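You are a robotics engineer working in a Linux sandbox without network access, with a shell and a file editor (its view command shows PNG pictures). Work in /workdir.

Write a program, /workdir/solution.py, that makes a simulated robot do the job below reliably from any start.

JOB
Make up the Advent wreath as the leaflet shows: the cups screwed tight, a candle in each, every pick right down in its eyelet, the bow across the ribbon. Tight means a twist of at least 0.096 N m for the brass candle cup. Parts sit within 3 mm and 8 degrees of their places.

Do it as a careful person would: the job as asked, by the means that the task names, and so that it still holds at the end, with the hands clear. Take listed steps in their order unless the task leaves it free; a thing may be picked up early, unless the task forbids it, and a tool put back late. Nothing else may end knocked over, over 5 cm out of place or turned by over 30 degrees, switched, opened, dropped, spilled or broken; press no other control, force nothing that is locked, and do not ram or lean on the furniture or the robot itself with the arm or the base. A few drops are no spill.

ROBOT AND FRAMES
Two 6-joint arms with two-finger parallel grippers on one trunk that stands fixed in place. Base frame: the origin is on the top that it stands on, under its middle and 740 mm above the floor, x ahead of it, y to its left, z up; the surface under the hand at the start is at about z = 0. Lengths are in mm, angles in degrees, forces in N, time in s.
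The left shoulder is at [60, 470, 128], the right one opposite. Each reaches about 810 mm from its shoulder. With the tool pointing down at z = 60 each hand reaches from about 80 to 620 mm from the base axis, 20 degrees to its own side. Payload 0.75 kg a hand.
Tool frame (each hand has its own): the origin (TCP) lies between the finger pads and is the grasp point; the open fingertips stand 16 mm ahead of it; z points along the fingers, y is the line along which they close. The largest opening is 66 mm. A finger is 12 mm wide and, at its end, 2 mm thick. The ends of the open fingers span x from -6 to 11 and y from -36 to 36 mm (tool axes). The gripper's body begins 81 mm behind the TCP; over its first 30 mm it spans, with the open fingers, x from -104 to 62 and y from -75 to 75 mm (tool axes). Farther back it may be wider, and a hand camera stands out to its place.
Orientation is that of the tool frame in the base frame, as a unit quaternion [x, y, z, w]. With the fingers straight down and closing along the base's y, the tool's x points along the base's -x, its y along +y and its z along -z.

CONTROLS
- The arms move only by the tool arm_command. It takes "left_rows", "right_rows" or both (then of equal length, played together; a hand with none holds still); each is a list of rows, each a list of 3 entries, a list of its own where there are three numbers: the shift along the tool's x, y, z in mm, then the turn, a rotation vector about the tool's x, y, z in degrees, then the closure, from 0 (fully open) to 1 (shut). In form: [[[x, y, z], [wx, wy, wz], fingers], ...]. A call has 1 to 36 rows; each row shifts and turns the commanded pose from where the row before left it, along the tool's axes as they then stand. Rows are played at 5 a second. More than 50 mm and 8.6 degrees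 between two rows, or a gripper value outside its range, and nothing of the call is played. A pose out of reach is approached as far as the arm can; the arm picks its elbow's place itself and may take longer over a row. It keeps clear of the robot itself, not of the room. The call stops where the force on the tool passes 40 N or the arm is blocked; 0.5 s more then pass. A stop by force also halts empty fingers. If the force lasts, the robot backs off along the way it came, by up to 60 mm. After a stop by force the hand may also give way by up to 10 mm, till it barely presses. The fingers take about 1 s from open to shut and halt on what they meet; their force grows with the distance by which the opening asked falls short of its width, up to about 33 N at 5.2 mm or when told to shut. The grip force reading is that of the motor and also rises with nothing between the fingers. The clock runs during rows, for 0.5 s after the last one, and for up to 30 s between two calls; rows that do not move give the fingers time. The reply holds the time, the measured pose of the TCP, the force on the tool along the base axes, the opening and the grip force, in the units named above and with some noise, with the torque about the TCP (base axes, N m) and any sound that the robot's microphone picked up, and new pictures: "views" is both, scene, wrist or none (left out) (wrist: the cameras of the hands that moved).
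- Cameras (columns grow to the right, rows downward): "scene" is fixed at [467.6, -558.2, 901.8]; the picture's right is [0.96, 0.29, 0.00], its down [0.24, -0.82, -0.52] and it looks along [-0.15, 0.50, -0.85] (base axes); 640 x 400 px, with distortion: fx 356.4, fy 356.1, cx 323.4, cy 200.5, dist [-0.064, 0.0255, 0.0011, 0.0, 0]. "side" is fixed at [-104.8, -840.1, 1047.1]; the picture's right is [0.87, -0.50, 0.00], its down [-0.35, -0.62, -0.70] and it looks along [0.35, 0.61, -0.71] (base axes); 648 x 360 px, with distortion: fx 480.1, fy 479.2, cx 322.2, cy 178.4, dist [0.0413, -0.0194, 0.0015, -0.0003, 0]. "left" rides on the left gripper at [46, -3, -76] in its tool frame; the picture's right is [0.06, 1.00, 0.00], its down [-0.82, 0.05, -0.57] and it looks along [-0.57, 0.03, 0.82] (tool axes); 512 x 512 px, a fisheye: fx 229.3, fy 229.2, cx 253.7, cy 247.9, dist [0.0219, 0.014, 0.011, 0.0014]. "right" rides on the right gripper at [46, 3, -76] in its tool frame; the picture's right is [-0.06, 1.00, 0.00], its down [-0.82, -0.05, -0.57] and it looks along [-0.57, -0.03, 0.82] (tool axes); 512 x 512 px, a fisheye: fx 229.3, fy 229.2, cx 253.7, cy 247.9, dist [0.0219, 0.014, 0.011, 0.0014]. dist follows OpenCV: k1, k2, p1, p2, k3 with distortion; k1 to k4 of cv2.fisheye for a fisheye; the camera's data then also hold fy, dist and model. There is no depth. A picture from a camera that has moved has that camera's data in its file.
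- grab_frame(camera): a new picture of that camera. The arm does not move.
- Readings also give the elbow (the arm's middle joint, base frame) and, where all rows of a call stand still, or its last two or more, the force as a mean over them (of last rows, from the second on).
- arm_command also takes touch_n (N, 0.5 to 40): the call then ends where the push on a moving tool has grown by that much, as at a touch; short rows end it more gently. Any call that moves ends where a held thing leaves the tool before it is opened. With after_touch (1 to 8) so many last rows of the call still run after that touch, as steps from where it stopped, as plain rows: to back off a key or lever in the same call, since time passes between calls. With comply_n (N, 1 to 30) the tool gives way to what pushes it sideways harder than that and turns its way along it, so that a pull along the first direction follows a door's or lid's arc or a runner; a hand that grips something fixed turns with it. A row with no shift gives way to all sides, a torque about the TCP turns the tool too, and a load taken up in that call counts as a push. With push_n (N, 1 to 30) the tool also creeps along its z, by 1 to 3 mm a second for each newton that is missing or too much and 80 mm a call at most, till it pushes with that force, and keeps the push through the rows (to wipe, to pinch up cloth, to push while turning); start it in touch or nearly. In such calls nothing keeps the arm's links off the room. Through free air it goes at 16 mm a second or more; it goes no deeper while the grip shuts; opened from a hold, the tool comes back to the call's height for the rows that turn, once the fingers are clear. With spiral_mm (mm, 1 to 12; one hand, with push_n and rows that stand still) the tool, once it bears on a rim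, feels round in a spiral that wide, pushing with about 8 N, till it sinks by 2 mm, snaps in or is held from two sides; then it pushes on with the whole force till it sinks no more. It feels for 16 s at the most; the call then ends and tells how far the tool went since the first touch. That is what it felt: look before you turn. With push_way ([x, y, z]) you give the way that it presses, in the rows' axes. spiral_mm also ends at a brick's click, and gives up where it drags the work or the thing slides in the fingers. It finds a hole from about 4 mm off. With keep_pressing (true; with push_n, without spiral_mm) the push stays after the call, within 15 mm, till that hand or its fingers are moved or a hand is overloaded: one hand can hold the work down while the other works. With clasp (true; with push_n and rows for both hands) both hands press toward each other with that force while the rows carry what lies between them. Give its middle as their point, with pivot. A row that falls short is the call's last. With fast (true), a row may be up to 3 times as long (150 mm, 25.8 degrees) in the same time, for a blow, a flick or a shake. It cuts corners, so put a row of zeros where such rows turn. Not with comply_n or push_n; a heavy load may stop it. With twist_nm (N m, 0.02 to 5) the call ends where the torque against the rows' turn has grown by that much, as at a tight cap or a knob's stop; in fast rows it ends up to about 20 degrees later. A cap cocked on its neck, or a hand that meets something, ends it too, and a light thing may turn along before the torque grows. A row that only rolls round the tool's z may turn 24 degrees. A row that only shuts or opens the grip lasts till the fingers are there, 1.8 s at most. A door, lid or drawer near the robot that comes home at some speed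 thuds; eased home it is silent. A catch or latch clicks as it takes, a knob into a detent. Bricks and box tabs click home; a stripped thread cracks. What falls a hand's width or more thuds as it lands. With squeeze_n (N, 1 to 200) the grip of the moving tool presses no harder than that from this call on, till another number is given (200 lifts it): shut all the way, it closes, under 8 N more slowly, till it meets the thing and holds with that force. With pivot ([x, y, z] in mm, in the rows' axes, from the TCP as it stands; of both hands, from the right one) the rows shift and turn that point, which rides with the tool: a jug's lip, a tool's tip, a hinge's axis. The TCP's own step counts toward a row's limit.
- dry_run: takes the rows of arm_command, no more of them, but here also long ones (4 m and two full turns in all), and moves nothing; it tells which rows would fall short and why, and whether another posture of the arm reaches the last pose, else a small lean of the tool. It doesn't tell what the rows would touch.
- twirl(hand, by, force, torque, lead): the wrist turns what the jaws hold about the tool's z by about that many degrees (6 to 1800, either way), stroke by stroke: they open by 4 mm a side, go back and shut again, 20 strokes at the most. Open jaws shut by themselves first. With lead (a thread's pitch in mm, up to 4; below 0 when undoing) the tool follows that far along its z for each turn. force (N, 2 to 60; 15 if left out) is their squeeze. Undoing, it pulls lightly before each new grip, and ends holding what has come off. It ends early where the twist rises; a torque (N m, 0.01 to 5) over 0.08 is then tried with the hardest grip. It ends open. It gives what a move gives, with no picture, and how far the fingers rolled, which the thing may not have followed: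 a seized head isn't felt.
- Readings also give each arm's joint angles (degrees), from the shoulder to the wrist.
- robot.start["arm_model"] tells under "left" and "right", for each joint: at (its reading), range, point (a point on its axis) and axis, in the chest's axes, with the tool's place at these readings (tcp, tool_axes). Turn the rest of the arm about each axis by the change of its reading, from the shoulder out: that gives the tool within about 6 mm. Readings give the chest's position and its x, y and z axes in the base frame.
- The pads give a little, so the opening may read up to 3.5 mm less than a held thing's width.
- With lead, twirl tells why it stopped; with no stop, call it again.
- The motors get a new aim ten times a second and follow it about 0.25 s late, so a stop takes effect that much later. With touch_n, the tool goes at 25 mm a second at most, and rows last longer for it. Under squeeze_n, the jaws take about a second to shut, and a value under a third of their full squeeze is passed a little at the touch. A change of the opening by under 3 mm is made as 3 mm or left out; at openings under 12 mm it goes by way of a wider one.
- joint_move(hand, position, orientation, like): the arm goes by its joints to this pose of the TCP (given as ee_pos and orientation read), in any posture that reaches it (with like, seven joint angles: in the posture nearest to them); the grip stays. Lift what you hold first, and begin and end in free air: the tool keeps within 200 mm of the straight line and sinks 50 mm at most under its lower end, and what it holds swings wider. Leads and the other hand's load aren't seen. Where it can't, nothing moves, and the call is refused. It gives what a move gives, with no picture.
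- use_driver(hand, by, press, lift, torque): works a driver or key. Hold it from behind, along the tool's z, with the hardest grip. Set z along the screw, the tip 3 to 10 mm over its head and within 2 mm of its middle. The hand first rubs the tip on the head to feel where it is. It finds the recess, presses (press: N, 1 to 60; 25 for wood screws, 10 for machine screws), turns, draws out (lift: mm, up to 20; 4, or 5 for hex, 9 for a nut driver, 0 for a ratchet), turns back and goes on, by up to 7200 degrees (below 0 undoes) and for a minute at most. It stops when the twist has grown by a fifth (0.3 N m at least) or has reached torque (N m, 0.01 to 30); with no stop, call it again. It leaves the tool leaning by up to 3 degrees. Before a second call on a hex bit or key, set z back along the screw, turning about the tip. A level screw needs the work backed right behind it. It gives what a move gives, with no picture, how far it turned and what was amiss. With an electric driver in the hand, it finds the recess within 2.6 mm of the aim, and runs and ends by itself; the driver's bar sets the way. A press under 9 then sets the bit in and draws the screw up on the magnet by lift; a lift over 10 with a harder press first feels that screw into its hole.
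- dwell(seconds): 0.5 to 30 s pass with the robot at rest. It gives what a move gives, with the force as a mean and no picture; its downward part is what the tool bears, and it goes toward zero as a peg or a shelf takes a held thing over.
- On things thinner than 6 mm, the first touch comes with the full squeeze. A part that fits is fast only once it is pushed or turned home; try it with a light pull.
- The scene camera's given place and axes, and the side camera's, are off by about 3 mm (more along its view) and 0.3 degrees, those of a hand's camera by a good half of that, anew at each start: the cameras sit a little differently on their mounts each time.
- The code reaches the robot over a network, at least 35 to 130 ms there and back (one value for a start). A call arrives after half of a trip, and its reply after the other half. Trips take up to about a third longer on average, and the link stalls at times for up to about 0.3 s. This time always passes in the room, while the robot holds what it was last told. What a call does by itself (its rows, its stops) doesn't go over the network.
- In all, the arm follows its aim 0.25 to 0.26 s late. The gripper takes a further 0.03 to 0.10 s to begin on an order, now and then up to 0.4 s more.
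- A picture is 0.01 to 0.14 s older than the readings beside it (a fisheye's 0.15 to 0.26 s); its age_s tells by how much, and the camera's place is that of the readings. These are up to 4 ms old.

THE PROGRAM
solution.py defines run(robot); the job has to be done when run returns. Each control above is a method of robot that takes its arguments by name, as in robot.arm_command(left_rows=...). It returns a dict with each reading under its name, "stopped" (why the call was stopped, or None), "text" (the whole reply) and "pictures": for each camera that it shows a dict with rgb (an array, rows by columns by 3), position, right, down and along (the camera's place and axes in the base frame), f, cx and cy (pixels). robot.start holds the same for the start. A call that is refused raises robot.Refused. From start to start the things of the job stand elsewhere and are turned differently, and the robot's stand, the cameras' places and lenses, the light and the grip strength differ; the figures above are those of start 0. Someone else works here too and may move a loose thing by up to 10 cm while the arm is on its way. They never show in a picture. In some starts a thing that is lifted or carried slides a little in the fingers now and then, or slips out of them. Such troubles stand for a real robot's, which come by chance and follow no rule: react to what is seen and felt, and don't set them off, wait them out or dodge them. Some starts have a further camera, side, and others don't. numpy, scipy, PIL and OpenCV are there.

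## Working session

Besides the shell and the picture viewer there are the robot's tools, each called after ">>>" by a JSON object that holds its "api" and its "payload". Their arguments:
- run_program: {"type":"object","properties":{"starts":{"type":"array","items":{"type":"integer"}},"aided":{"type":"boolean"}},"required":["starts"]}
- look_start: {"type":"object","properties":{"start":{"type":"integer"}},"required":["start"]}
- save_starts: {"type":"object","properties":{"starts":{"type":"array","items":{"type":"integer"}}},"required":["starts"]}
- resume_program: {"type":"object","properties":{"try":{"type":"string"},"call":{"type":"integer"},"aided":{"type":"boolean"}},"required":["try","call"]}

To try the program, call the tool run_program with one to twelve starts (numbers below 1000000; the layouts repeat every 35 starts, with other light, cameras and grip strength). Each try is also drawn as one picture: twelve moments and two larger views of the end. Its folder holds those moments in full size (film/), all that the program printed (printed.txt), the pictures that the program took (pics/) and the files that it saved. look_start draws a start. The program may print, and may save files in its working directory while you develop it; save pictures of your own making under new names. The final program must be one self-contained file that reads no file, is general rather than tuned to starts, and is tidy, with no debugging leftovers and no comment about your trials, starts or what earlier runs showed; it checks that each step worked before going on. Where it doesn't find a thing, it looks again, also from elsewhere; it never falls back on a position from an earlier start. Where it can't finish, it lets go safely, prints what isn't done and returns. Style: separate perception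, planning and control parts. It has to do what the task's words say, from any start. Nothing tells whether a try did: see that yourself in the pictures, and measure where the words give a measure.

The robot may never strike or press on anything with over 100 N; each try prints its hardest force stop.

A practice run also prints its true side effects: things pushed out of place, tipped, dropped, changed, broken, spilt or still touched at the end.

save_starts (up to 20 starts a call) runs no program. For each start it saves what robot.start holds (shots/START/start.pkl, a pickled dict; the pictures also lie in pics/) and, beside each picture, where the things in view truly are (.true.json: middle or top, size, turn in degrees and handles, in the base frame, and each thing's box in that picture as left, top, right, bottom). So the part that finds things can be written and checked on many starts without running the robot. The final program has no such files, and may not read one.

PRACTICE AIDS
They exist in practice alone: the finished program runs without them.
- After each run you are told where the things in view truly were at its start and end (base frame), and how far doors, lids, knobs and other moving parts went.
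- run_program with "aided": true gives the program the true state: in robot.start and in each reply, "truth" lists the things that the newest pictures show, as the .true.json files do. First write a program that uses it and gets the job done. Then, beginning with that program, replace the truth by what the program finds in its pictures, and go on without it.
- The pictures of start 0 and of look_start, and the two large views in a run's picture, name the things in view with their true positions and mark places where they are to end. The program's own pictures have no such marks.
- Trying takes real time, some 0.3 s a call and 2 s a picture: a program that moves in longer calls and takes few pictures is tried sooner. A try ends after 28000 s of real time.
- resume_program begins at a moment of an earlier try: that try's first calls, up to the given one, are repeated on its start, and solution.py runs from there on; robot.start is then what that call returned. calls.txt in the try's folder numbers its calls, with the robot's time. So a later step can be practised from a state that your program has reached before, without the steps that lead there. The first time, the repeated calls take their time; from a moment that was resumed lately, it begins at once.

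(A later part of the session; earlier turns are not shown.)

```bash
cd /workdir && cat src/p50_plan.py
```

```text
# ======================================================================================
# Planning: room to move
# ======================================================================================

DOWN = np.diag([-1.0, 1.0, -1.0])

# The hand as balls of x, y, z and radius in the tool frame; a finger's y counts from half the opening.
FINGER_BALLS = np.array([(x, y, z, radius) for z, y, radius, xs in (
    (14, 1.5, 2, (-3.5, 1, 6)), (7, 2.5, 2.5, (-5, 1, 8)), (-2, 4, 3.5, (-7, 1, 9.5)), (-14, 6.5, 5, (-10, 0, 11)),
    (-28, 10, 7.5, (-13, 0, 13)), (-43, 14, 10, (-15, 0, 15)), (-58, 18, 14, (-14, 16))) for x in xs])
BODY_BALLS = np.array([(x, y, z, 21) for x in (-16, 16) for y in (-62, -31, 0, 31, 62) for z in (-88, -108)]
                      + [(48, 0, -82, 18), (42, 0, -108, 20), (-84, 0, -108, 27), (-50, 0, -125, 25),
                         (0, 0, -140, 38), (0, 0, -175, 38)], float)


def part_balls(part):
    corners = place(part.pose, part.kind.corners[::len(part.kind.corners) // 40])
    return np.column_stack([corners, np.zeros(len(corners))])


def hand_balls(opening, part=None):
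    """The hand with what it holds (a part in the tool frame), as balls; the fingers come first."""
    finger = FINGER_BALLS + (0, opening / 2, 0, 0)
    return np.concatenate([finger, finger * (1, -1, 1, 1), BODY_BALLS] + ([part_balls(part)] if part else []))


def moved_balls(pose, balls):
    return np.column_stack([place(pose, balls[:, :3]), balls[:, 3]])


def arm_balls(kin, q, balls):
    """The hand's balls and the arm's links in the base frame."""
    tool, _, joints = kin.chain(q)
    links = np.r_[np.linspace(joints[1], joints[2], 5)[3:], np.linspace(joints[2], joints[4], 7)[1:]]
    return np.r_[moved_balls(tool, balls), np.column_stack([links, np.full(len(links), 40)])]


def gap_between(first, second):
    return float((cdist(first[:, :3], second[:, :3]) - first[:, 3:] - second[:, 3]).min())


class Room:
    """Height map of what the hands must keep clear of."""

    CELL = 3.0
    CELLS = 240
    MIDDLE = np.array([330.0, 0.0])
    REACHES = np.array([0, 3, 6, 9, 12, 18, 27, 39, 54, 69])

    def __init__(self, ring, shoulders):
        steps = np.arange(-self.CELLS, self.CELLS + 1) * self.CELL
        self.x, self.y = np.meshgrid(self.MIDDLE[0] + steps, self.MIDDLE[1] + steps, indexing="ij")
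        # The leaflet leans back behind the mat, square to the ring as it was laid out.
        ahead = level(wrap(4 * ring[2]) / 4)
        beyond = (self.x - ring[0]) * ahead[0] + (self.y - ring[1]) * ahead[1] - 145
        aside = (self.y - ring[1]) * ahead[0] - (self.x - ring[0]) * ahead[1]
        self.fixed = np.where((np.abs(aside) < 220) & (beyond > 0), np.minimum(10 + 1.85 * beyond, 290), 0)
        self.fixed[(self.x > 720) | (np.hypot(self.x, self.y) < 55)] = 900
        for shoulder in shoulders:
            self.fixed[np.hypot(self.x - shoulder[0], self.y - shoulder[1]) < 105] = 110
        self.ground = np.full(self.x.shape, MAT_Z)
        self.heights = self.layers = None

    def cells(self, points):
        return tuple(np.clip(np.round((points[..., :2] - self.MIDDLE) / self.CELL).astype(int) + self.CELLS, 0, 2 * self.CELLS).T)

    def map_ground(self, views):
        """Take the bare table, the mat and the wooden racks from these views."""
        for surface, z, height in (("mat", MAT_Z, MAT_Z), ("table", 0, 0), ("wood", RACK_Z, RACK_Z)):
            evidence, seen = pooled_evidence(views, surface, self.MIDDLE, self.CELLS, self.CELL, z)
            sure = np.uint8((evidence > 0.1 * seen) & (seen > 1.5))
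            sure = cv2.morphologyEx(cv2.morphologyEx(sure, cv2.MORPH_OPEN, np.ones((3, 3))), cv2.MORPH_CLOSE, np.ones((13, 13)))
            self.ground[sure > 0] = height

    def furnish(self, ring, parts):
        """Work out the heights with the ring and these parts in the room."""
        heights = np.maximum(self.fixed, self.ground)
        off_crest = np.abs(np.hypot(self.x - ring[0], self.y - ring[1]) - RING_RADIUS)
        heights = np.float32(np.maximum(heights, np.where(off_crest < 35, RING_Z - 2 - 0.012 * off_crest ** 2, 0)))
        for part in parts:
            corners = place(part.pose, part.kind.corners)
            for piece, _ in part.kind.pieces:
                cover = cv2.fillConvexPoly(np.zeros_like(heights), cv2.convexHull(np.column_stack(self.cells(corners[piece])[::-1]).astype(np.int32)), 1)
                heights = np.maximum(heights, cover * np.float32(corners[piece][:, 2].max()))
        layers = [heights]
        for step in np.diff(self.REACHES):
            layers.append(cv2.dilate(layers[-1], disc(step / self.CELL)))
        self.heights, self.layers = heights, np.dstack(layers)

    def gaps(self, balls):
        """Each ball's distance from the things in the room."""
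        above = balls[:, 2:3] - self.layers[self.cells(balls)]
        return np.minimum(above, self.REACHES + 1.5).max(1) - balls[:, 3]


# ======================================================================================
# Planning: grasps
# ======================================================================================

class Grasp:
    """A way to hold a kind of part: the tool's pose in the part's frame."""

    def __init__(self, height, width, reach, lean, spin, cost, passing):
        rotation = turn(UP * spin) @ turn(-Y * lean) @ DOWN
        self.tool = frame(UP * height - rotation[:, 2] * reach, rotation)
        self.width, self.cost, self.passing = width, cost, passing
        self.family = (height, lean)
        self.opening = min(width + 18, 66)


def grasp_set(kind, height, width, reach, leans, spins=24, passing=False):
    """Grasps at that height above the tip. A lean above zero lets the camera see the tip; each has its cost."""
    return [Grasp(height + kind.tip[2], width, reach, lean * DEG, k * 2 * np.pi / spins, cost, passing)
            for lean, cost in leans.items() for k in range(spins)]


def head_grasps(kind, height):
    leans = {25: 0.5, 33: 0, 42: 0.3, 52: 1.2, 62: 3, 72: 4, 15: 3, 90: 8}
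    others = {0: 4, -30: 6, -60: 5, -90: 4, 115: 5, -115: 5}
    return grasp_set(kind, height, 30, 7, leans) + grasp_set(kind, height, 30, 7, others, passing=True)


def stem_grasps(kind):
    leans = {sign * lean: cost for lean, cost in ((90, 2), (105, 1), (120, 0.5), (140, 0.5), (160, 1)) for sign in (1, -1)}
    head = part_balls(Part(kind, np.eye(4)))
    head = head[head[:, 2] > kind.tip[2] + 17]
    return [grasp for grasp in grasp_set(kind, 7, 6, 10, {**leans, 180: 1}, passing=True)
            if kind.round or gap_between(moved_balls(grasp.tool, hand_balls(grasp.opening)), head) > 0]


GRASPS = {
    CUP: grasp_set(CUP, 29, 28, 8, {0: 0.6, 12: 0.2, 24: 0, 35: 0.3, 45: 0.8, 55: 1.5, 65: 3, -20: 2, -40: 4, 78: 5, -78: 6})
    + grasp_set(CUP, 12, 42, 8, {100: 8, -100: 8, 130: 8, -130: 8, 160: 8, -160: 8}, passing=True),
    CONE: head_grasps(CONE, 35) + stem_grasps(CONE),
    GOLD_BAUBLE: head_grasps(GOLD_BAUBLE, 36) + stem_grasps(GOLD_BAUBLE),
    RED_BAUBLE: head_grasps(RED_BAUBLE, 36) + stem_grasps(RED_BAUBLE),
    BOW: grasp_set(BOW, 28, 15, 9, {0: 0, 10: 0, -10: 0.3, 20: 0.6, -20: 1.2, 30: 3, -30: 4}, spins=2) + stem_grasps(BOW),
    CANDLE: grasp_set(CANDLE, 72, 22, 3, {15: 1, 30: 0.2, 45: 0, 60: 0.2, 75: 0.8, 90: 2, 0: 2, -30: 4})
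    + grasp_set(CANDLE, 74, 22, 8, {55: 2.5, 70: 2.5, 90: 3})
    + grasp_set(CANDLE, 22, 22, 8, {90: 2, 115: 1, 140: 1, -115: 1, -140: 1}, passing=True),
}
# For each lean, grasps all round a cup, clockwise.
SCREW_GRASPS = [grasp_set(CUP, 28.5, 28, 7, {lean: cost}, spins=36)[::-1]
                for lean, cost in ((0, 0), (10, 1.4), (18, 1.6), (26, 1.8), (34, 2.1), (42, 2.6))]
SCREW_OPENING = 46


def next_touch(misses, ray):
    """Offset from a seat's rim at which to feel for it next, given the offsets of the touches that missed it.

    The camera judges distance along its ray worst; how high the misses stopped tells about that error.
    """
    steps = np.arange(-8, 8.1, 0.25)
    grid = np.stack(np.meshgrid(steps, steps, [0.0], indexing="ij"), -1)[:, :, 0]
    along = level(bearing(ray))
    height = np.clip(np.median([miss[2] for miss in misses] or [0.0]), -4, 4)
    off = grid + (0.6 * height - 0.3) * along * min(np.tan(between(ray, -UP)), 1.3)
    chance = (1 + ((off @ along / 1.3) ** 2 + (off @ cross(UP, along) / 0.9) ** 2) / 3) ** -2.5
    for miss in misses:
        chance *= 1 - 0.9 * np.exp(-(np.linalg.norm((grid - miss)[..., :2], axis=2) / 1.15) ** 4)
    return grid.reshape(-1, 3)[blur(chance, 2.5).argmax()]


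# ======================================================================================
# Planning: postures and routes
# ======================================================================================

class Planner:
    """Finds postures and routes for one arm that keep clear of the room and of the other arm."""

    def __init__(self, room, hand, other):
        self.room, self.hand, self.kin, self.balls = room, hand, hand.kin, hand.balls
        self.other = arm_balls(other.kin, other.q, other.balls)
        self.prospects = {}

    def clearance(self, q):
        balls = arm_balls(self.kin, q, self.balls)
        return min(float(self.room.gaps(balls).min()), gap_between(balls, self.other))

    def strain(self, q):
        """How awkward a posture is."""
        bent = (q[3] / (55 * DEG)) ** 2 + (q[5] / (110 * DEG)) ** 2
        return bent + 2 * max(0.0, 1 - self.kin.margin(q) / (15 * DEG)) + 1.5 * (q[4] < 0)

    def judge(self, poses, balls, least=0.0):
        """Cost of going through these tool poses, with the first posture; the cost is infinite if one fails."""
        first, q, strain, gap = None, None, 0.0, np.inf
        for pose in poses:
            last, q = q, self.kin.solve(pose, q)
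            if q is None or self.kin.margin(q) < 0 or last is not None and np.abs(q - last).max() > 40 * DEG:
                return np.inf, None
            first = q if first is None else first
            gaps = self.room.gaps(arm_balls(self.kin, q, balls))
            gap = min(gap, gaps.min() + 5, gaps[2 * len(FINGER_BALLS):].min())
            if gaps.min() < least:
                return np.inf, None
            strain = max(strain, self.strain(q))
        return strain + 3 * max(0.0, 1 - gap / 10), first

    def seating(self, held, seat, facing):
        """The best pose of the held part with its tip at the seat's rim, and its cost."""
        kind, best = held.kind, (np.inf, None)
        balls = hand_balls(GRASPS[kind][0].width + 10)
        for spin in np.arange(24) * np.pi / 12 if kind.round else (facing, facing + np.pi):
            pose = frame(seat - kind.tip, turn(UP * spin))
            tool = pose @ inverse(held.pose)
            cost, _ = self.judge([shifted(tool, UP * lift) for lift in (-SEAT_DEPTH[kind], 25)], balls, least=-1.5)
            best = min(best, (cost, pose), key=lambda option: option[0])
        return best

    def picking(self, part, grasp):
        """Cost of taking the part with that grasp."""
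        tool = part.pose @ grasp.tool
        if tool[2, 2] > -0.3:
            return np.inf
        poses = [tool, backed(tool, 20), backed(tool, 45), shifted(tool, 35 * UP)]
        return self.judge(poses, hand_balls(grasp.opening), least=-1.5)[0]

    def prospect(self, kind, grasp, seat, facing):
        """Cost of what follows on a grasp: seating the part, or else passing it to the other hand."""
        if grasp.family not in self.prospects:
            cost = 15 if grasp.passing else self.seating(Part(kind, inverse(grasp.tool)), seat, facing)[0]
            self.prospects[grasp.family] = min(cost, 25)
        return self.prospects[grasp.family]

    def best_grasp(self, part, seat, facing):
        """The cost of the cheapest grasp of a loose part, and that grasp."""
        best = (np.inf, None)
        for grasp in sorted(GRASPS[part.kind], key=lambda grasp: grasp.cost):
            cost = grasp.cost + self.prospect(part.kind, grasp, seat, facing) if grasp.cost < best[0] else np.inf
            if cost < best[0]:
                best = min(best, (cost + self.picking(part, grasp), grasp), key=lambda option: option[0])
        return best

    def taking_over(self, giver, seat, facing):
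        """A grasp of the part that the giver's hand holds, and the posture in which that hand offers it."""
        held, options = giver.hand.held, []
        in_the_way = np.r_[hand_balls(giver.hand.opening), hand_balls(giver.hand.opening + 14)]
        for grasp in GRASPS[held.kind]:
            tool = held.pose @ grasp.tool
            gap = min(gap_between(moved_balls(backed(tool, back), hand_balls(grasp.opening)), in_the_way) for back in (0, 25))
            if gap > 2.5:
                options.append((grasp.cost + self.prospect(held.kind, grasp, seat, facing) + 4 * max(0.0, 1 - gap / 10), grasp))
        best = (np.inf, None, None)
        for cost, grasp in sorted(options, key=lambda option: option[0])[:40]:
            if cost + 2 < best[0]:
                strain, posture = self._meeting(giver, held.pose @ grasp.tool, hand_balls(grasp.opening))
                best = min(best, (cost + strain, grasp, posture), key=lambda option: option[0])
        return best[1:]

    def _meeting(self, giver, relative, balls):
        """Cost and the giver's posture for the best place where this tool has that pose in the giver's tool frame."""
        across = unit(self.kin.shoulder - giver.kin.shoulder)
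        pair = axes(UP - relative[:3, 2], UP + relative[:3, 2] + 0.01 * X)
        best, loaded = (np.inf, None), giver.balls
        for x, z, roll, slope, yaw in itertools.product((190, 290), (130, 200, 270), (0, 40, -40, 90, -90, 180), (0, 30, -30), (0, 30, -30)):
            rotation = turn(UP * yaw * DEG) @ turn(X * slope * DEG) @ turn(Y * roll * DEG) @ axes(across, -UP) @ pair.T
            offer = frame((x, 0, z), rotation)
            cost, posture = giver.judge([offer, backed(offer, 45)], loaded, least=20)
            if cost < best[0]:
                cost += z / 150 + self.judge([backed(offer @ relative, 45), offer @ relative], balls, least=20)[0]
                best = min(best, (cost, posture), key=lambda option: option[0])
        return best

    def strokes(self, cup):
        """The merit of the best run of grasps that follow a cup clockwise, and these grasps."""
        best, balls = (-np.inf, None), hand_balls(SCREW_OPENING)
        for grasps in SCREW_GRASPS:
            postures = [self.judge([cup.pose @ grasp.tool], balls, least=3)[1] for grasp in grasps]
            run, last = [], None
            for grasp, q in 2 * list(zip(grasps, postures)):
                if q is None or max(abs(q[5]) / 155, abs(q[3]) / 70) > DEG or self.kin.solve(backed(cup.pose @ grasp.tool, 40)) is None:
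                    run = []
                    continue
                run, last = run + [grasp] if run and np.abs(q - last).max() < 40 * DEG else [grasp], q
                if len(run) > 3:
                    best = max(best, (len(run) / (1 + grasp.cost), run), key=lambda option: option[0])
        return best

    def free_spot(self):
        """A tool pose in which the held part rests on bare ground, upright if it can be."""
        held, pose = self.hand.held, self.hand.pose
        steps, balls = np.arange(-240, 241, 30), hand_balls(self.hand.opening + 16, held)
        spots = [pose[:3, 3] * (1, 1, 0) + (x, y, 0) for x, y in sorted(itertools.product(steps, steps), key=norm)]
        for spot in spots:
            ground, around = self.room.layers[self.room.cells(spot)][[0, -2]]
            down = axes(-UP, self.kin.shoulder - spot)
            for rotation in (swing(down @ held.pose[:3, 2], UP) @ down, down) * int(ground == around <= MAT_Z):
                lowest = place(frame(spot, rotation) @ held.pose, held.kind.corners)[:, 2].min()
                tool = frame(spot + UP * (ground - lowest), rotation)
                if self.judge([shifted(tool, 30 * UP), tool], balls, least=-3)[0] < np.inf:
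                    return tool
        raise Trouble(f"there is no room to put the {held.kind.name} down")

    def viewpoints(self, target, count, surroundings):
        """Postures that show the target, past its surroundings, from directions as far apart as can be."""
        options, mount, balls = [], self.kin.mount(), np.r_[self.balls, hand_balls(20)]
        outward = level(bearing(target - self.kin.shoulder))
        for azimuth, slope, distance, nod, lean in itertools.product(range(0, 360, 30), (25, 50), (140, 180, 230), (0, 25), (0, 25)):
            way = level(azimuth * DEG) * np.sin(slope * DEG) - UP * np.cos(slope * DEG)
            rotation = turn(cross(outward, UP) * lean * DEG) @ turn(UP * azimuth * DEG) @ turn(-Y * nod * DEG) @ DOWN
            ray = way @ rotation @ mount[:3, :3]
            if abs(ray[0]) > 0.12 and ray[1] > -0.35 or not -0.7 < ray[1] < 0.35:
                continue
            cost, q = self.judge([frame(target - way * distance - rotation @ mount[:3, 3], rotation)], balls, least=18)
            if q is not None:
                line = np.pad(target - way * np.arange(24, distance, 6)[:, None], ((0, 0), (0, 1)))
                options.append((0.3 * cost + distance / 100 + 0.4 * max(0.0, 16 - surroundings.gaps(line).min()), way, q))
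        chosen, ways = [], []
        while options and len(chosen) < count:
            _, way, q = min(options, key=lambda option: option[0] - 3 * min([between(option[1], w) for w in ways] + [1.2]))
            chosen.append(q)
            ways.append(way)
        return chosen

    def plain_background(self, tool):
        """A posture near that tool pose in which the held part is seen against the bare ground."""
        held, steps = self.hand.held, np.arange(-180, 181, 30)
        shifts = sorted((np.array([x, y, z]) for x in steps for y in steps for z in (25, 50)), key=norm)
        steep = frame(tool[:3, 3] + 25 * UP, axes(-UP, self.kin.shoulder - tool[:3, 3]))
        for start, shift in itertools.product((tool, steep), shifts):
            eye, tip, middle = place(shifted(start, shift), [self.kin.mount()[:3, 3], held.tip, held.middle])
            behind = np.concatenate([point + unit(point - eye) * np.arange(0, length, 10)[:, None] for point, length in ((middle, 150), (tip, 220))])
            aloft = behind[behind[:, 2] > MAT_Z + 2]
            if behind[-1, 2] < 0 and np.all(self.room.layers[self.room.cells(aloft)][:, 5] < aloft[:, 2]):
                _, q = self.judge([shifted(start, shift)], self.balls, least=14)
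                if q is not None:
                    return q
        return self.hand.q

    def lookouts(self, tool, view, points):
        """Postures near that tool pose from which the points are seen past the fingers and the load of that view."""
        steps = np.arange(-60, 61, 10)
        shifts = sorted((np.array([x, y, z]) for x in steps for y in steps for z in (22, 36, 54)), key=norm)
        while shifts:
            shift = shifts.pop(0)
            if view.sample(view.seen, view.project(points, shifted(tool, shift) @ self.kin.mount())[None]).min() > 0.5:
                _, q = self.judge([shifted(tool, shift)], self.balls, least=10)
                if q is not None:
                    yield q
                    shifts = [other for other in shifts if norm(other - shift) > 25]

    def _passable(self, start, end, margin):
        """Whether the way between two postures is clear by the margin; near each end it need be no wider than there."""
        ends = [(self.kin.forward(q)[:3, 3], self.clearance(q) - 2) for q in (start, end)]
        count = int(np.abs((end - start) * (1, 1, 1, 0.5, 0.5, 0.4)).max() / DEG) + 2
        for share in sorted(np.linspace(0, 1, count), key=lambda share: abs(share - 0.5)):
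            q = start + (end - start) * share
            gap = self.clearance(q)
            if gap < margin and all(gap < least + 0.2 * max(norm(self.kin.forward(q)[:3, 3] - point) - 15, 0) for point, least in ends):
                return False
        return True

    def _raised(self, q):
        """Postures that are drawn back and up from this one."""
        pose = self.kin.forward(q)
        inward = level(bearing(self.kin.shoulder - pose[:3, 3]))
        shifts = [-45 * pose[:3, 2], 50 * UP, 60 * UP + 50 * inward, 110 * UP, 120 * UP + 90 * inward, 170 * UP + 150 * inward]
        raised = [self.kin.solve(shifted(pose, shift), q) for shift in shifts]
        return [other for other in raised if other is not None and self.clearance(other) > 12]

    def route(self, goal):
        """Postures to pass on the shortest free way to the goal, the goal included."""
        nodes = np.array([self.hand.q, goal, self.hand.rest_posture, *self._raised(self.hand.q), *self._raised(goal)])
        lengths = cdist(nodes, nodes, "cityblock", w=(6, 5, 4, 1.5, 2, 0.8)) + 0.3
        for margin in (14, 7):
            ways, reached = [(0.0, 0.0, [0])], set()
            while ways:
                _, length, way = heapq.heappop(ways)
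                if way[-1] in reached or len(way) > 1 and not self._passable(*nodes[way[-2:]], margin):
                    continue
                if way[-1] == 1:
                    return nodes[way[1:]]
                reached.add(way[-1])
                for node, step in enumerate(lengths[way[-1]]):
                    heapq.heappush(ways, (length + step + lengths[node, 1], length + step, way + [node]))
        raise Trouble(f"the {self.hand.name} arm finds no free way")
```

```bash
cd /workdir && cat src/p60_control.py src/p70_cell.py
```

```text
# ======================================================================================
# Control
# ======================================================================================

class Trouble(Exception):
    """A step did not work."""


class Hand:
    """Moves one arm through true poses, making up for its encoder errors and its joints' friction.

    A joint only follows once its command leads by the width of a dead band. That width and the
    command's bias are tracked for each joint and are added to every row.
    """

    OPEN = 66.0
    STIFFNESS = np.array([43.0, 330.0, 300.0, 45.0, 45.0, 35.0])  # N m per radian
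    DEAD_BAND = np.array([0.31, 0.26, 0.53, 0.13, 0.13, 0.3]) * DEG
    LEAST_STEP = np.array([0.05, 0.05, 0.06, 0.15, 0.1, 0.3]) * DEG
    DEAD_BAND_PER_LOAD = np.array([0, 0.07, 0, 0, 0, 0]) * DEG

    def __init__(self, robot, name):
        self.robot, self.name = robot, name
        self.kin = Kinematics(robot.start, name)
        self.closure = 0.0
        self.held = None
        side = np.sign(self.kin.shoulder[1])
        self.rest_posture = self.kin.solve(frame((290, 380 * side, 230), axes(-UP, (-1, 0.4 * side, 0))))
        self.read(robot.start)
        self.lead = np.column_stack([np.zeros(6), self.DEAD_BAND])
        self.lead_spread = np.tile(np.diag([0.3 * DEG, 0.06 * DEG]) ** 2, (6, 1, 1))
        self.lose_aim()

    def read(self, reply):
        angles = np.radians(reply[self.name + "_joint angles"])[Kinematics.JOINTS]
        gap = np.array(reply[self.name + "_ee_pos"]) - self.kin.forward(angles)[:3, 3]
        angles[:3] += np.clip(np.linalg.lstsq(self.kin.jacobian(angles)[:3, :3], gap, rcond=0.05)[0], -0.05 * DEG, 0.05 * DEG)
        self.reading = angles
        self.torques = self.kin.weight_torques(angles)
        self.opening = reply[self.name + "_opening"]
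        self.force = np.array(reply.get(self.name + "_mean force", reply[self.name + "_force"]))
        along = Rotation.from_quat(reply[self.name + "_orientation"]).apply(UP)
        self.twist = -float(along @ reply[self.name + "_ft_torque"])
        self.reply = reply

    @property
    def q(self):
        return self.reading + self.kin.joint_errors(self.torques)

    @property
    def pose(self):
        return self.kin.forward(self.q)

    @property
    def balls(self):
        return hand_balls(self.opening, self.held)

    @property
    def load(self):
        """The held part in the base frame."""
        return Part(self.held.kind, self.pose @ self.held.pose)

    def _rows(self, aims):
        """Rows that lead the commanded pose through these joint angles."""
        rows, last, before = [], self.kin.forward(self.aim), self.aim
        for aim in aims:
            whole = difference(last, self.kin.forward(aim))
            parts = int(max(norm(whole[:3]) / 46, norm(whole[3:]) / (8.2 * DEG))) + 1
            for k in range(1, parts + 1):
                angles = before + (aim - before) * k / parts
                pose = self.kin.forward(angles)
                step = inverse(last) @ pose
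                rows.append((angles, [step[:3, 3].tolist(), (turn_vector(step[:3, :3]) / DEG).tolist(), self.closure]))
                last = pose
            before = aim
        return rows

    def _call(self, control, **arguments):
        try:
            self.read(control(**arguments))
        except self.robot.Refused as refusal:
            raise Trouble(f"the {self.name} arm refuses to move: {refusal}") from refusal
        if self.reply["stopped"]:
            self.lose_aim()
            raise Trouble(f"the {self.name} arm {self.reply['stopped']}")

    def command(self, aims, **options):
        """Play the aims."""
        rows = self._rows(aims)
        for first in range(0, len(rows), 36):
            batch = rows[first:first + 36]
            self._call(self.robot.arm_command, **{self.name + "_rows": [row for _, row in batch]}, **options)
            self.aim = batch[-1][0]

    def lose_aim(self):
        """Take up the command again from the readings, after a call that has changed it."""
        self.aim = self.reading - self.torques / self.STIFFNESS
        self.heading = np.zeros(6)
        self.lead[:, 0] = 0
        self.lead_spread[:, 0, :] = self.lead_spread[:, :, 0] = 0
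        self.lead_spread[:, 0, 0] = (0.5 * DEG) ** 2

    def renew_aim(self):
        """In free air: set the command to a known pose where the hand is."""
        self.lose_aim()
        self._joint_move(self.aim)

    def _joint_move(self, aim):
        pose = self.kin.forward(aim)
        self._call(self.robot.joint_move, hand=self.name, position=pose[:3, 3].tolist(), like=np.insert(aim / DEG, 2, 0).tolist(),
                   orientation=Rotation.from_matrix(pose[:3, :3]).as_quat().tolist())
        self.aim = aim

    def _lead(self, torques):
        """How far the command must lead the joints, under their weight and in their present heading."""
        width = self.lead[:, 1] + self.DEAD_BAND_PER_LOAD * np.abs(torques)
        return self.lead[:, 0] - torques / self.STIFFNESS + self.heading * width

    def aims(self, path, push=0.0):
        """Commands that lead through a list of true joint angles, bearing down with the push in N."""
        aims, last = [], self.reading
        self.heading = np.sign(np.linalg.solve(self.kin.jacobian(last), (0, 0, -push, 0, 0, 0))) * (0, 1, 1, 0, 1, 0)
        for q in path:
            torques = self.kin.weight_torques(q)
            target = q - self.kin.joint_errors(torques)
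            moving = np.abs(target - last) > self.LEAST_STEP
            self.heading, last = np.where(moving, np.sign(target - last), self.heading), np.where(moving, target, last)
            aims.append(last + self._lead(torques) + self._give(q, push))
        return aims

    def _give(self, q, push):
        """How far the joints give when the hand bears down with that force."""
        return -push * self.kin.jacobian(q)[2] / 1000 / self.STIFFNESS if push else 0

    def follow(self, path, free=True, rest=1):
        """Go through a list of true joint angles. In free air the leads are measured."""
        start, aims = self.reading, self.aims(path)
        self.command(aims + aims[-1:] * rest)
        if free:
            self._learn(start)

    def shift(self, shift, step=8.0, free=True):
        self.follow(self.line(shifted(self.pose, shift), step), free)

    def go(self, postures):
        """Go from posture to posture, straight in joint space. Rows cannot lead through a straight wrist."""
        path, last = [], self.q
        whole = [q for start, end in itertools.pairwise([last, *postures]) for q in self.arc(start, end)]
        for q in [q for q in whole[:-1] if abs(q[4]) > 10 * DEG] + whole[-1:]:
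            if last[4] * q[4] < 0 or min(abs(last[4]), abs(q[4])) < 10 * DEG:
                if path:
                    self.follow(path, free=False, rest=0)
                torques = self.kin.weight_torques(q)
                self.heading, path = np.sign(q - last), []
                self._joint_move(q - self.kin.joint_errors(torques) + self._lead(torques))
            else:
                path.append(q)
            last = q
        self.follow(path or [last], rest=2)

    def _learn(self, start):
        travel = min(norm(self.reading - start), 1.0)
        surprises = self.aim - self.reading - self._lead(self.torques)
        for j, surprise in enumerate(surprises):
            spread = self.lead_spread[j]
            spread += np.diag([0.12 * DEG, 0.004 * DEG]) ** 2 + np.diag([0.15 * DEG, 0.02 * DEG]) ** 2 * travel
            h = np.array([1.0, self.heading[j]])
            if abs(self.reading[j] - start[j]) > 0.07 * DEG and self.heading[j] or surprise * self.heading[j] > 0:
                gain = spread @ h / (h @ spread @ h + (0.05 * DEG) ** 2)
                self.lead[j] += gain * surprise
                self.lead[j, 1] = np.clip(self.lead[j, 1], 0.5 * self.DEAD_BAND[j], 2 * self.DEAD_BAND[j])
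                spread -= np.outer(gain, h @ spread)

    def posture(self, pose, near=None):
        q = self.kin.solve(pose, near)
        if q is None:
            raise Trouble(f"the {self.name} arm cannot reach that far")
        return q

    def through(self, poses):
        """Joint angles for tool poses that follow closely on the present one."""
        path = [self.q]
        for pose in poses:
            path.append(self.posture(pose, path[-1]))
        return path[1:]

    def line(self, goal, step=25.0):
        """Joint angles along a straight line to the goal."""
        start = self.pose
        whole = difference(start, goal)
        count = int(max(norm(whole[:3]) / step, norm(whole[3:]) / (7 * DEG))) + 1
        return self.through([nudged(start, whole * k / count) for k in range(1, count + 1)])

    def arc(self, start, goal, step=35.0):
        """Joint angles along a straight line in joint space."""
        length = sum(norm(a[:3, 3] - b[:3, 3]) for a, b in itertools.pairwise(
            [self.kin.forward(start + (goal - start) * k / 4) for k in range(5)]))
        count = int(max(length / step, np.abs(goal - start).max() / (7 * DEG))) + 1
        return [start + (goal - start) * k / count for k in range(1, count + 1)]

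    def touch_down(self, goal, point, beyond):
        """Lower a point of the tool frame through its place at the goal, till it meets something or is that far beyond.

        In these short shifts each joint keeps turning one way, so that its friction stays as it is
        and a small rise of the force shows.
        Returns where the point passed that place or ended above it, and its height at the end.
        """
        aim = place(goal, point)
        outward = level(bearing(aim - self.kin.shoulder))
        ways = np.array([outward, cross(UP, outward), UP])
        for start in ((0, 8, 24), (0, 3.5, 15)):
            self.follow(self.line(shifted(goal, start @ ways), 4))
        gaps, forces = [ways @ (place(self.pose, point) - aim)], []
        while gaps[-1][2] > -beyond and len(gaps) < 40:
            out, aside, height = gaps[-1]
            drop = 1.5 if -3 < height < 4 else 2.5 if abs(height) < 8 else 4.0
            mending = (np.clip(-0.7 * out, -0.3 * drop, 0.3 * drop), min(-0.7 * aside, 0)) if height > 0.5 else (0, 0)
            self.command([self.aim + np.linalg.solve(self.kin.jacobian(self.aim), np.r_[(*mending, -drop) @ ways, 0, 0, 0])])
            gaps.append(ways @ (place(self.pose, point) - aim))
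            forces.append(self.force[2])
            push = forces[-1] - np.mean(forces[:-1][:5] or forces)
            if push > (2.3 if -4 < gaps[-1][2] < 4 else 3.5) + max(height - gaps[-1][2] - 0.4, 0) * 2:
                break
        passed = next(gap for gap in gaps if gap[2] < max(gaps[-1][2], -0.5) + 1)
        log('     down', *gaps[1:])  # dev
        return aim + passed @ ways, aim[2] + gaps[-1][2]

    def press(self, force):
        """Bear down harder by that force, on what the hand has touched down on."""
        self.command([self.aim + self._give(self.q, force * k / 3) for k in (1, 2, 3, 3)])

    def look(self):
        """Stand still and return the hand camera's picture."""
        self.command([self.aim], views="wrist")
        return self.reply["pictures"][self.name]

    def grip(self, opening, rows=1, **options):
        self.closure = float(np.clip(1 - opening / self.OPEN, 0, 1))
        self.command([self.aim] * rows, **options)
        return self.opening

    def let_go(self, opening):
        """Take the strain off the joints, then open."""
        self.follow([self.q], free=False)
        self.held = None
        self.grip(opening, rows=2)


class Cell:
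    """The two hands and what their cameras have shown of the ring and the parts."""

    def __init__(self, robot):
        self.robot = robot
        self.hands = [Hand(robot, "left"), Hand(robot, "right")]
        self.balance = {hand.name: white_balance(robot.start["pictures"][hand.name]["rgb"]) for hand in self.hands}
        self.ring = self.room = None
        self.surveys = 0
        self.loose = []
        self.mounted = []  # pairs of kind and seat

    def other(self, hand):
        return self.hands[hand is self.hands[0]]

    def nearest_hands(self, point):
        return sorted(self.hands, key=lambda hand: norm(point - hand.kin.shoulder))

    def view(self, hand, picture=None):
        picture = picture or hand.look()
        view = View(hand.kin, picture, hand.reading, hand.opening, self.balance[hand.name])
        if hand.held:
            view.hide(hand.load)
        keep(view)  # dev
        return view

    def view_of(self, hand, point):
        """A view in which the parts in front of the point count as hiding it."""
        view = self.view(hand)
        for part in self.parts():
            if norm(part.middle - view.pose[:3, 3]) < norm(point - view.pose[:3, 3]) - 28:
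                view.hide(part)
        return view

    # ---- moving about ----

    def rim(self, kind, seat):
        return np.r_[seat_points(self.ring)[seat, :2], SEAT_RIM[kind]]

    def facing(self):
        """Bearing of the bow's long axis."""
        return self.ring[2] + np.pi / 2

    def seated(self, kind, seat):
        """The part as it stands when it is right down in its seat."""
        return Part(kind, frame(self.rim(kind, seat) - UP * SEAT_DEPTH[kind] - kind.tip, turn(UP * self.facing())))

    def parts(self, without=None):
        """All known parts, but for a loose one or those on a seat."""
        loose = [part for part in self.loose if part is not without]
        return loose + [self.seated(kind, seat) for kind, seat in self.mounted if seat != without]

    def planner(self, hand, without=None):
        self.room.furnish(self.ring, self.parts(without))
        return Planner(self.room, hand, self.other(hand))

    def travel(self, hand, posture):
        hand.go(self.planner(hand).route(posture))

    def park(self, hand):
        if np.abs(hand.q - hand.rest_posture).max() > 5 * DEG:
            self.travel(hand, hand.rest_posture)

    # ---- the ring ----

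    def _sight_ring(self, view, sightings):
        """Add the seats that this view shows to the sightings, and bring the calibration up to date."""
        if not sightings:
            middle = find_ring_middle(view)
            self.ring[:2] = self.ring[:2] if middle is None else middle
        turns = np.arange(-12, 13, 2) if sightings else np.arange(0, 360, 2)
        score, ring, scale = match_ring(view, self.ring, [], 54, turns * DEG, np.arange(0.85, 1.16, 0.03))
        found = measure_seats(view, ring, [], scale) if score > 1.8 else {}
        if len(found) > 2:
            self.ring, _ = calibrate([*sightings, (view, found)], self.ring if sightings else ring)
            sightings.append((view, measure_seats(view, self.ring, []) or found))

    def _circle_ring(self, hand, sightings):
        """Look at the ring in postures that differ in every joint."""
        for back, z, pitch, lean, roll in ((10, 170, 0, 0, 0), (50, 125, 0, 0, 70), (10, 120, 35, 0, 0),
                                           (50, 125, 0, 0, -70), (40, 130, 10, 25, 0), (40, 130, 10, -25, 0)):
            way = self.ring[:2] - hand.kin.shoulder[:2]
            outward = level(bearing(way))
            spot = hand.kin.shoulder + outward * min(norm(way) - back, 545 + 200 * np.sin(pitch * DEG))
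            rotation = turn(outward * lean * DEG) @ turn(cross(outward, UP) * pitch * DEG) @ axes(-UP, -outward)
            hand.go([hand.posture(frame((*spot[:2], z if sightings else 170), rotation @ turn(UP * roll * DEG)))])
            self._sight_ring(self.view(hand), sightings)
        hand.go([hand.rest_posture])

    def calibrate(self):
        """Find the ring, and the arms' errors from looks at it."""
        self.ring, sightings = np.r_[Room.MIDDLE, 0.0], []
        for hand in self.hands:
            self._sight_ring(self.view(hand, self.robot.start["pictures"][hand.name]), sightings)
            hand.renew_aim()
        self.hands[0].go([self.hands[0].rest_posture])
        for _ in range(3):
            for hand in self.hands[::-1]:
                self._circle_ring(hand, sightings)
            if all(sum(view.kin is hand.kin for view, _ in sightings) > 3 for hand in self.hands):
                self.ring, misfit = calibrate(sightings, self.ring)
                log('misfit', misfit, len(sightings), self.ring)  # dev
                if misfit < 1.2:
                    self.room = Room(self.ring, [hand.kin.shoulder for hand in self.hands])
                    return
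            sightings = []
            for hand in self.hands:
                hand.kin.errors = 0 * hand.kin.errors
        raise Trouble("the ring is not to be seen")

    def view_from(self, hand, tool):
        self.travel(hand, hand.posture(tool))
        return self.view(hand)

    def locate_ring(self, hand):
        """Find the ring anew, wherever it has got to."""
        self.park(self.other(hand))
        outward = level(bearing(self.ring[:2] - hand.kin.shoulder[:2]))
        for slope, distance in ((32, 290), (42, 340)):
            rotation = axes(outward * np.tan(slope * DEG) - UP, -outward)
            eye = np.r_[self.ring[:2], RING_Z] - distance * rotation[:, 2]
            view = self.view_from(hand, frame(eye - rotation @ hand.kin.mount()[:3, 3], rotation))
            middle = find_ring_middle(view)
            if middle is not None:
                score, ring, _ = match_ring(view, np.r_[middle, self.ring[2]], self.mounted, 18, np.arange(-180, 180, 2) * DEG)
                log('locate ring', score, ring / (1, 1, DEG), 'was', self.ring / (1, 1, DEG))  # dev
                if score > 1.5:
                    self.ring = ring
                    return
        raise Trouble("the ring is not to be seen")

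    def sight_seat(self, view, kind, seat):
        """The rim of a seat as this view shows it, or None."""
        if kind is CANDLE:
            cup = self.sight_cup(view, seat, 0.0)
            return cup and cup.tip + UP * (SEAT_RIM[CANDLE] - SEAT_RIM[CUP] + SEAT_DEPTH[CUP])
        _, ring, _ = match_ring(view, self.ring, self.mounted, 12, np.arange(-4, 5, 2) * DEG)
        for guess in (self.ring, ring):
            found = measure_seats(view, guess, self.mounted)
            if seat in found:
                self.ring, rise = fit_ring(view, found, guess)
                log('   seat', seat, list(found), view.on_plane(found[seat], RING_Z + rise), 'ring', self.ring / (1, 1, DEG))  # dev
                return view.on_plane(found[seat], RING_Z + rise) + UP * (SEAT_RIM[kind] - RING_Z)
        log('   seat not found', list(found))  # dev
        return None

    def sight_cup(self, view, seat, rise):
        """The cup that stands that much above its seat as this view shows it, or None. The ring's place follows it."""
        guess = shifted(self.seated(CUP, seat).pose, rise * UP)
        cup = measure(CUP, [view], guess, np.r_[10, 10, 0.4, np.full(3, 0.3 * DEG)], RING_Z + rise + 5)
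        show(view, cup, 'cup')  # dev
        if cup.quality < 0.55:
            return None
        found = {**measure_seats(view, self.ring, self.mounted), seat: view.project(np.r_[cup.middle[:2], RING_Z])}
        self.ring, _ = fit_ring(view, found, self.ring)
        return cup

    # ---- the parts ----

    def survey(self):
        """Look over the table, each time from somewhere else, and note the loose parts."""
        views = []
        for hand in self.hands:
            self.park(self.other(hand))
            side = np.sign(hand.kin.shoulder[1])
            for radius, angle in ((250, -15), (370, -15), (490, -15), (490, -45), (490, -70), (370, -62), (250, -62)):
                outward = level(side * (angle + 9 * (self.surveys % 3)) * DEG)
                spot = hand.kin.shoulder + outward * (radius - 25 * (self.surveys % 2))
                views.append(self.view_from(hand, frame((*spot[:2], 215), axes(-UP, -outward))))
        self.surveys += 1
        self.room.map_ground(views)
        self.loose = []
        for colour in ("red", "gold", "brown"):
            for spot in coloured_spots(views, colour, Room.MIDDLE, 560):
                near = views_of(views, spot, 3)
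                if len(near) > 1 and self._is_new(spot):
                    self.loose += [part for _, part in candidates(near, spot, colour)[:1] if self._is_new(part.middle)]
        log('survey', *[f'{p.kind.name[:4]} {p.middle.round()} T{p.tilt / DEG:.0f} q{p.quality:.2f};' for p in self.loose])  # dev

    def _is_new(self, point):
        """Whether something seen there is neither a known part nor belongs to the ring or the room."""
        for part in self.parts():
            if np.linalg.norm(place(part.pose, part.kind.corners) - point, axis=1).min() < 17:
                return False
        on_ring = abs(norm(point[:2] - self.ring[:2]) - RING_RADIUS) < 34 and point[2] < RING_Z + 5
        return not on_ring and self.room.fixed[self.room.cells(point)] == 0

    def look_round(self, point, without):
        """Views from near by and from several sides, of the loose part or the seat at that point."""
        hand = self.nearest_hands(point)[0]
        self.park(self.other(hand))
        hand.grip(Hand.OPEN)
        surroundings = copy.copy(self.planner(hand, without).room)
        postures, views = self.planner(hand).viewpoints(point, 3, surroundings), []
        while postures:
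            postures.sort(key=lambda q: -norm(q - hand.q))
            self.travel(hand, postures.pop())
            views.append(self.view_of(hand, point))
        return views

    def examine(self, part):
        """Look closely at a loose part; returns what it turns out to be, or None."""
        views, colour = self.look_round(part.middle, part), part.kind.colour
        self.loose.remove(part)
        there = len(views) > 1 and coloured_spots(views, colour, part.middle, 28)
        found = there and (identify(views, part.middle, colour) or identify(views, there[0], colour))
        if not found or found.quality < 0.42 or not self._is_new(found.middle):
            log('examine: nothing')  # dev
            return None
        for view in views:  # dev
            show(view, found, 'examine')  # dev
        tr(self, views[0], found.kind, found.middle)  # dev
        self.loose.append(found)
        return found

    def _surplus(self, kind):
        """How many more parts of that kind seem to be there than the wreath takes."""
        return sum(part.kind is kind for part in self.loose) + sum(other is kind for other, _ in self.mounted) - len(STEPS[kind])

    def find(self, kind):
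        """A loose part of that kind, seen from near by."""
        for round_number in range(4):
            if round_number:
                self.survey()
            for part in sorted(self.loose, key=lambda part: (part.kind is not kind, norm(part.middle[:2] - self.ring[:2]))):
                mistaken = part.kind.colour == kind.colour and (self._surplus(part.kind) > 0 or round_number > 1)
                if part.kind is kind or mistaken and not (part.kind is CANDLE and part.tilt < 5 * DEG):
                    found = self.examine(part)
                    if found and found.kind is kind:
                        return found
                    if not found and not round_number and self._surplus(kind) < 0:
                        break
        raise Trouble(f"no {kind.name} is to be seen")

    def is_seated(self, hand, kind, seat, rise=0.0):
        """Whether the part that the hand has just left stands in its seat.

        It is looked at from several sides if there is doubt, or if it would look much the same lying.
        """
        due, floor = shifted(self.seated(kind, seat).pose, rise * UP), SEAT_RIM[kind] + 2
        for closely in (True,) if kind.round and kind.has_stem else (False, True):
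            views = self.look_round(due[:3, 3], seat) if closely else [self.view_of(hand, due[:3, 3])]
            part = measure(kind, views, due, np.r_[4, 4, 4, np.full(3, 4 * DEG)], floor)
            gap, ray = part.middle - due[:3, 3], unit(due[:3, 3] - views[0].pose[:3, 3])
            gap -= 0 if closely else 0.65 * ray * (gap @ ray)
            askew = 0 if kind.round else abs(wrap(2 * (bearing(part.pose[:3, 0]) - self.facing()))) / 2
            for view in views:  # dev
                show(view, part, 'done')  # dev
            log('   seated?', part.middle - due[:3, 3], gap, 'askew %.0f' % (askew / DEG), closely)  # dev
            tr(self, views[0], kind, due[:3, 3])  # dev
            if part.quality > 0.4 and norm(gap) < 3 + 2.5 * closely and part.tilt < 10 * DEG and askew < 6 * DEG:
                return not (closely and looks_fallen(part, views))
        return False
```

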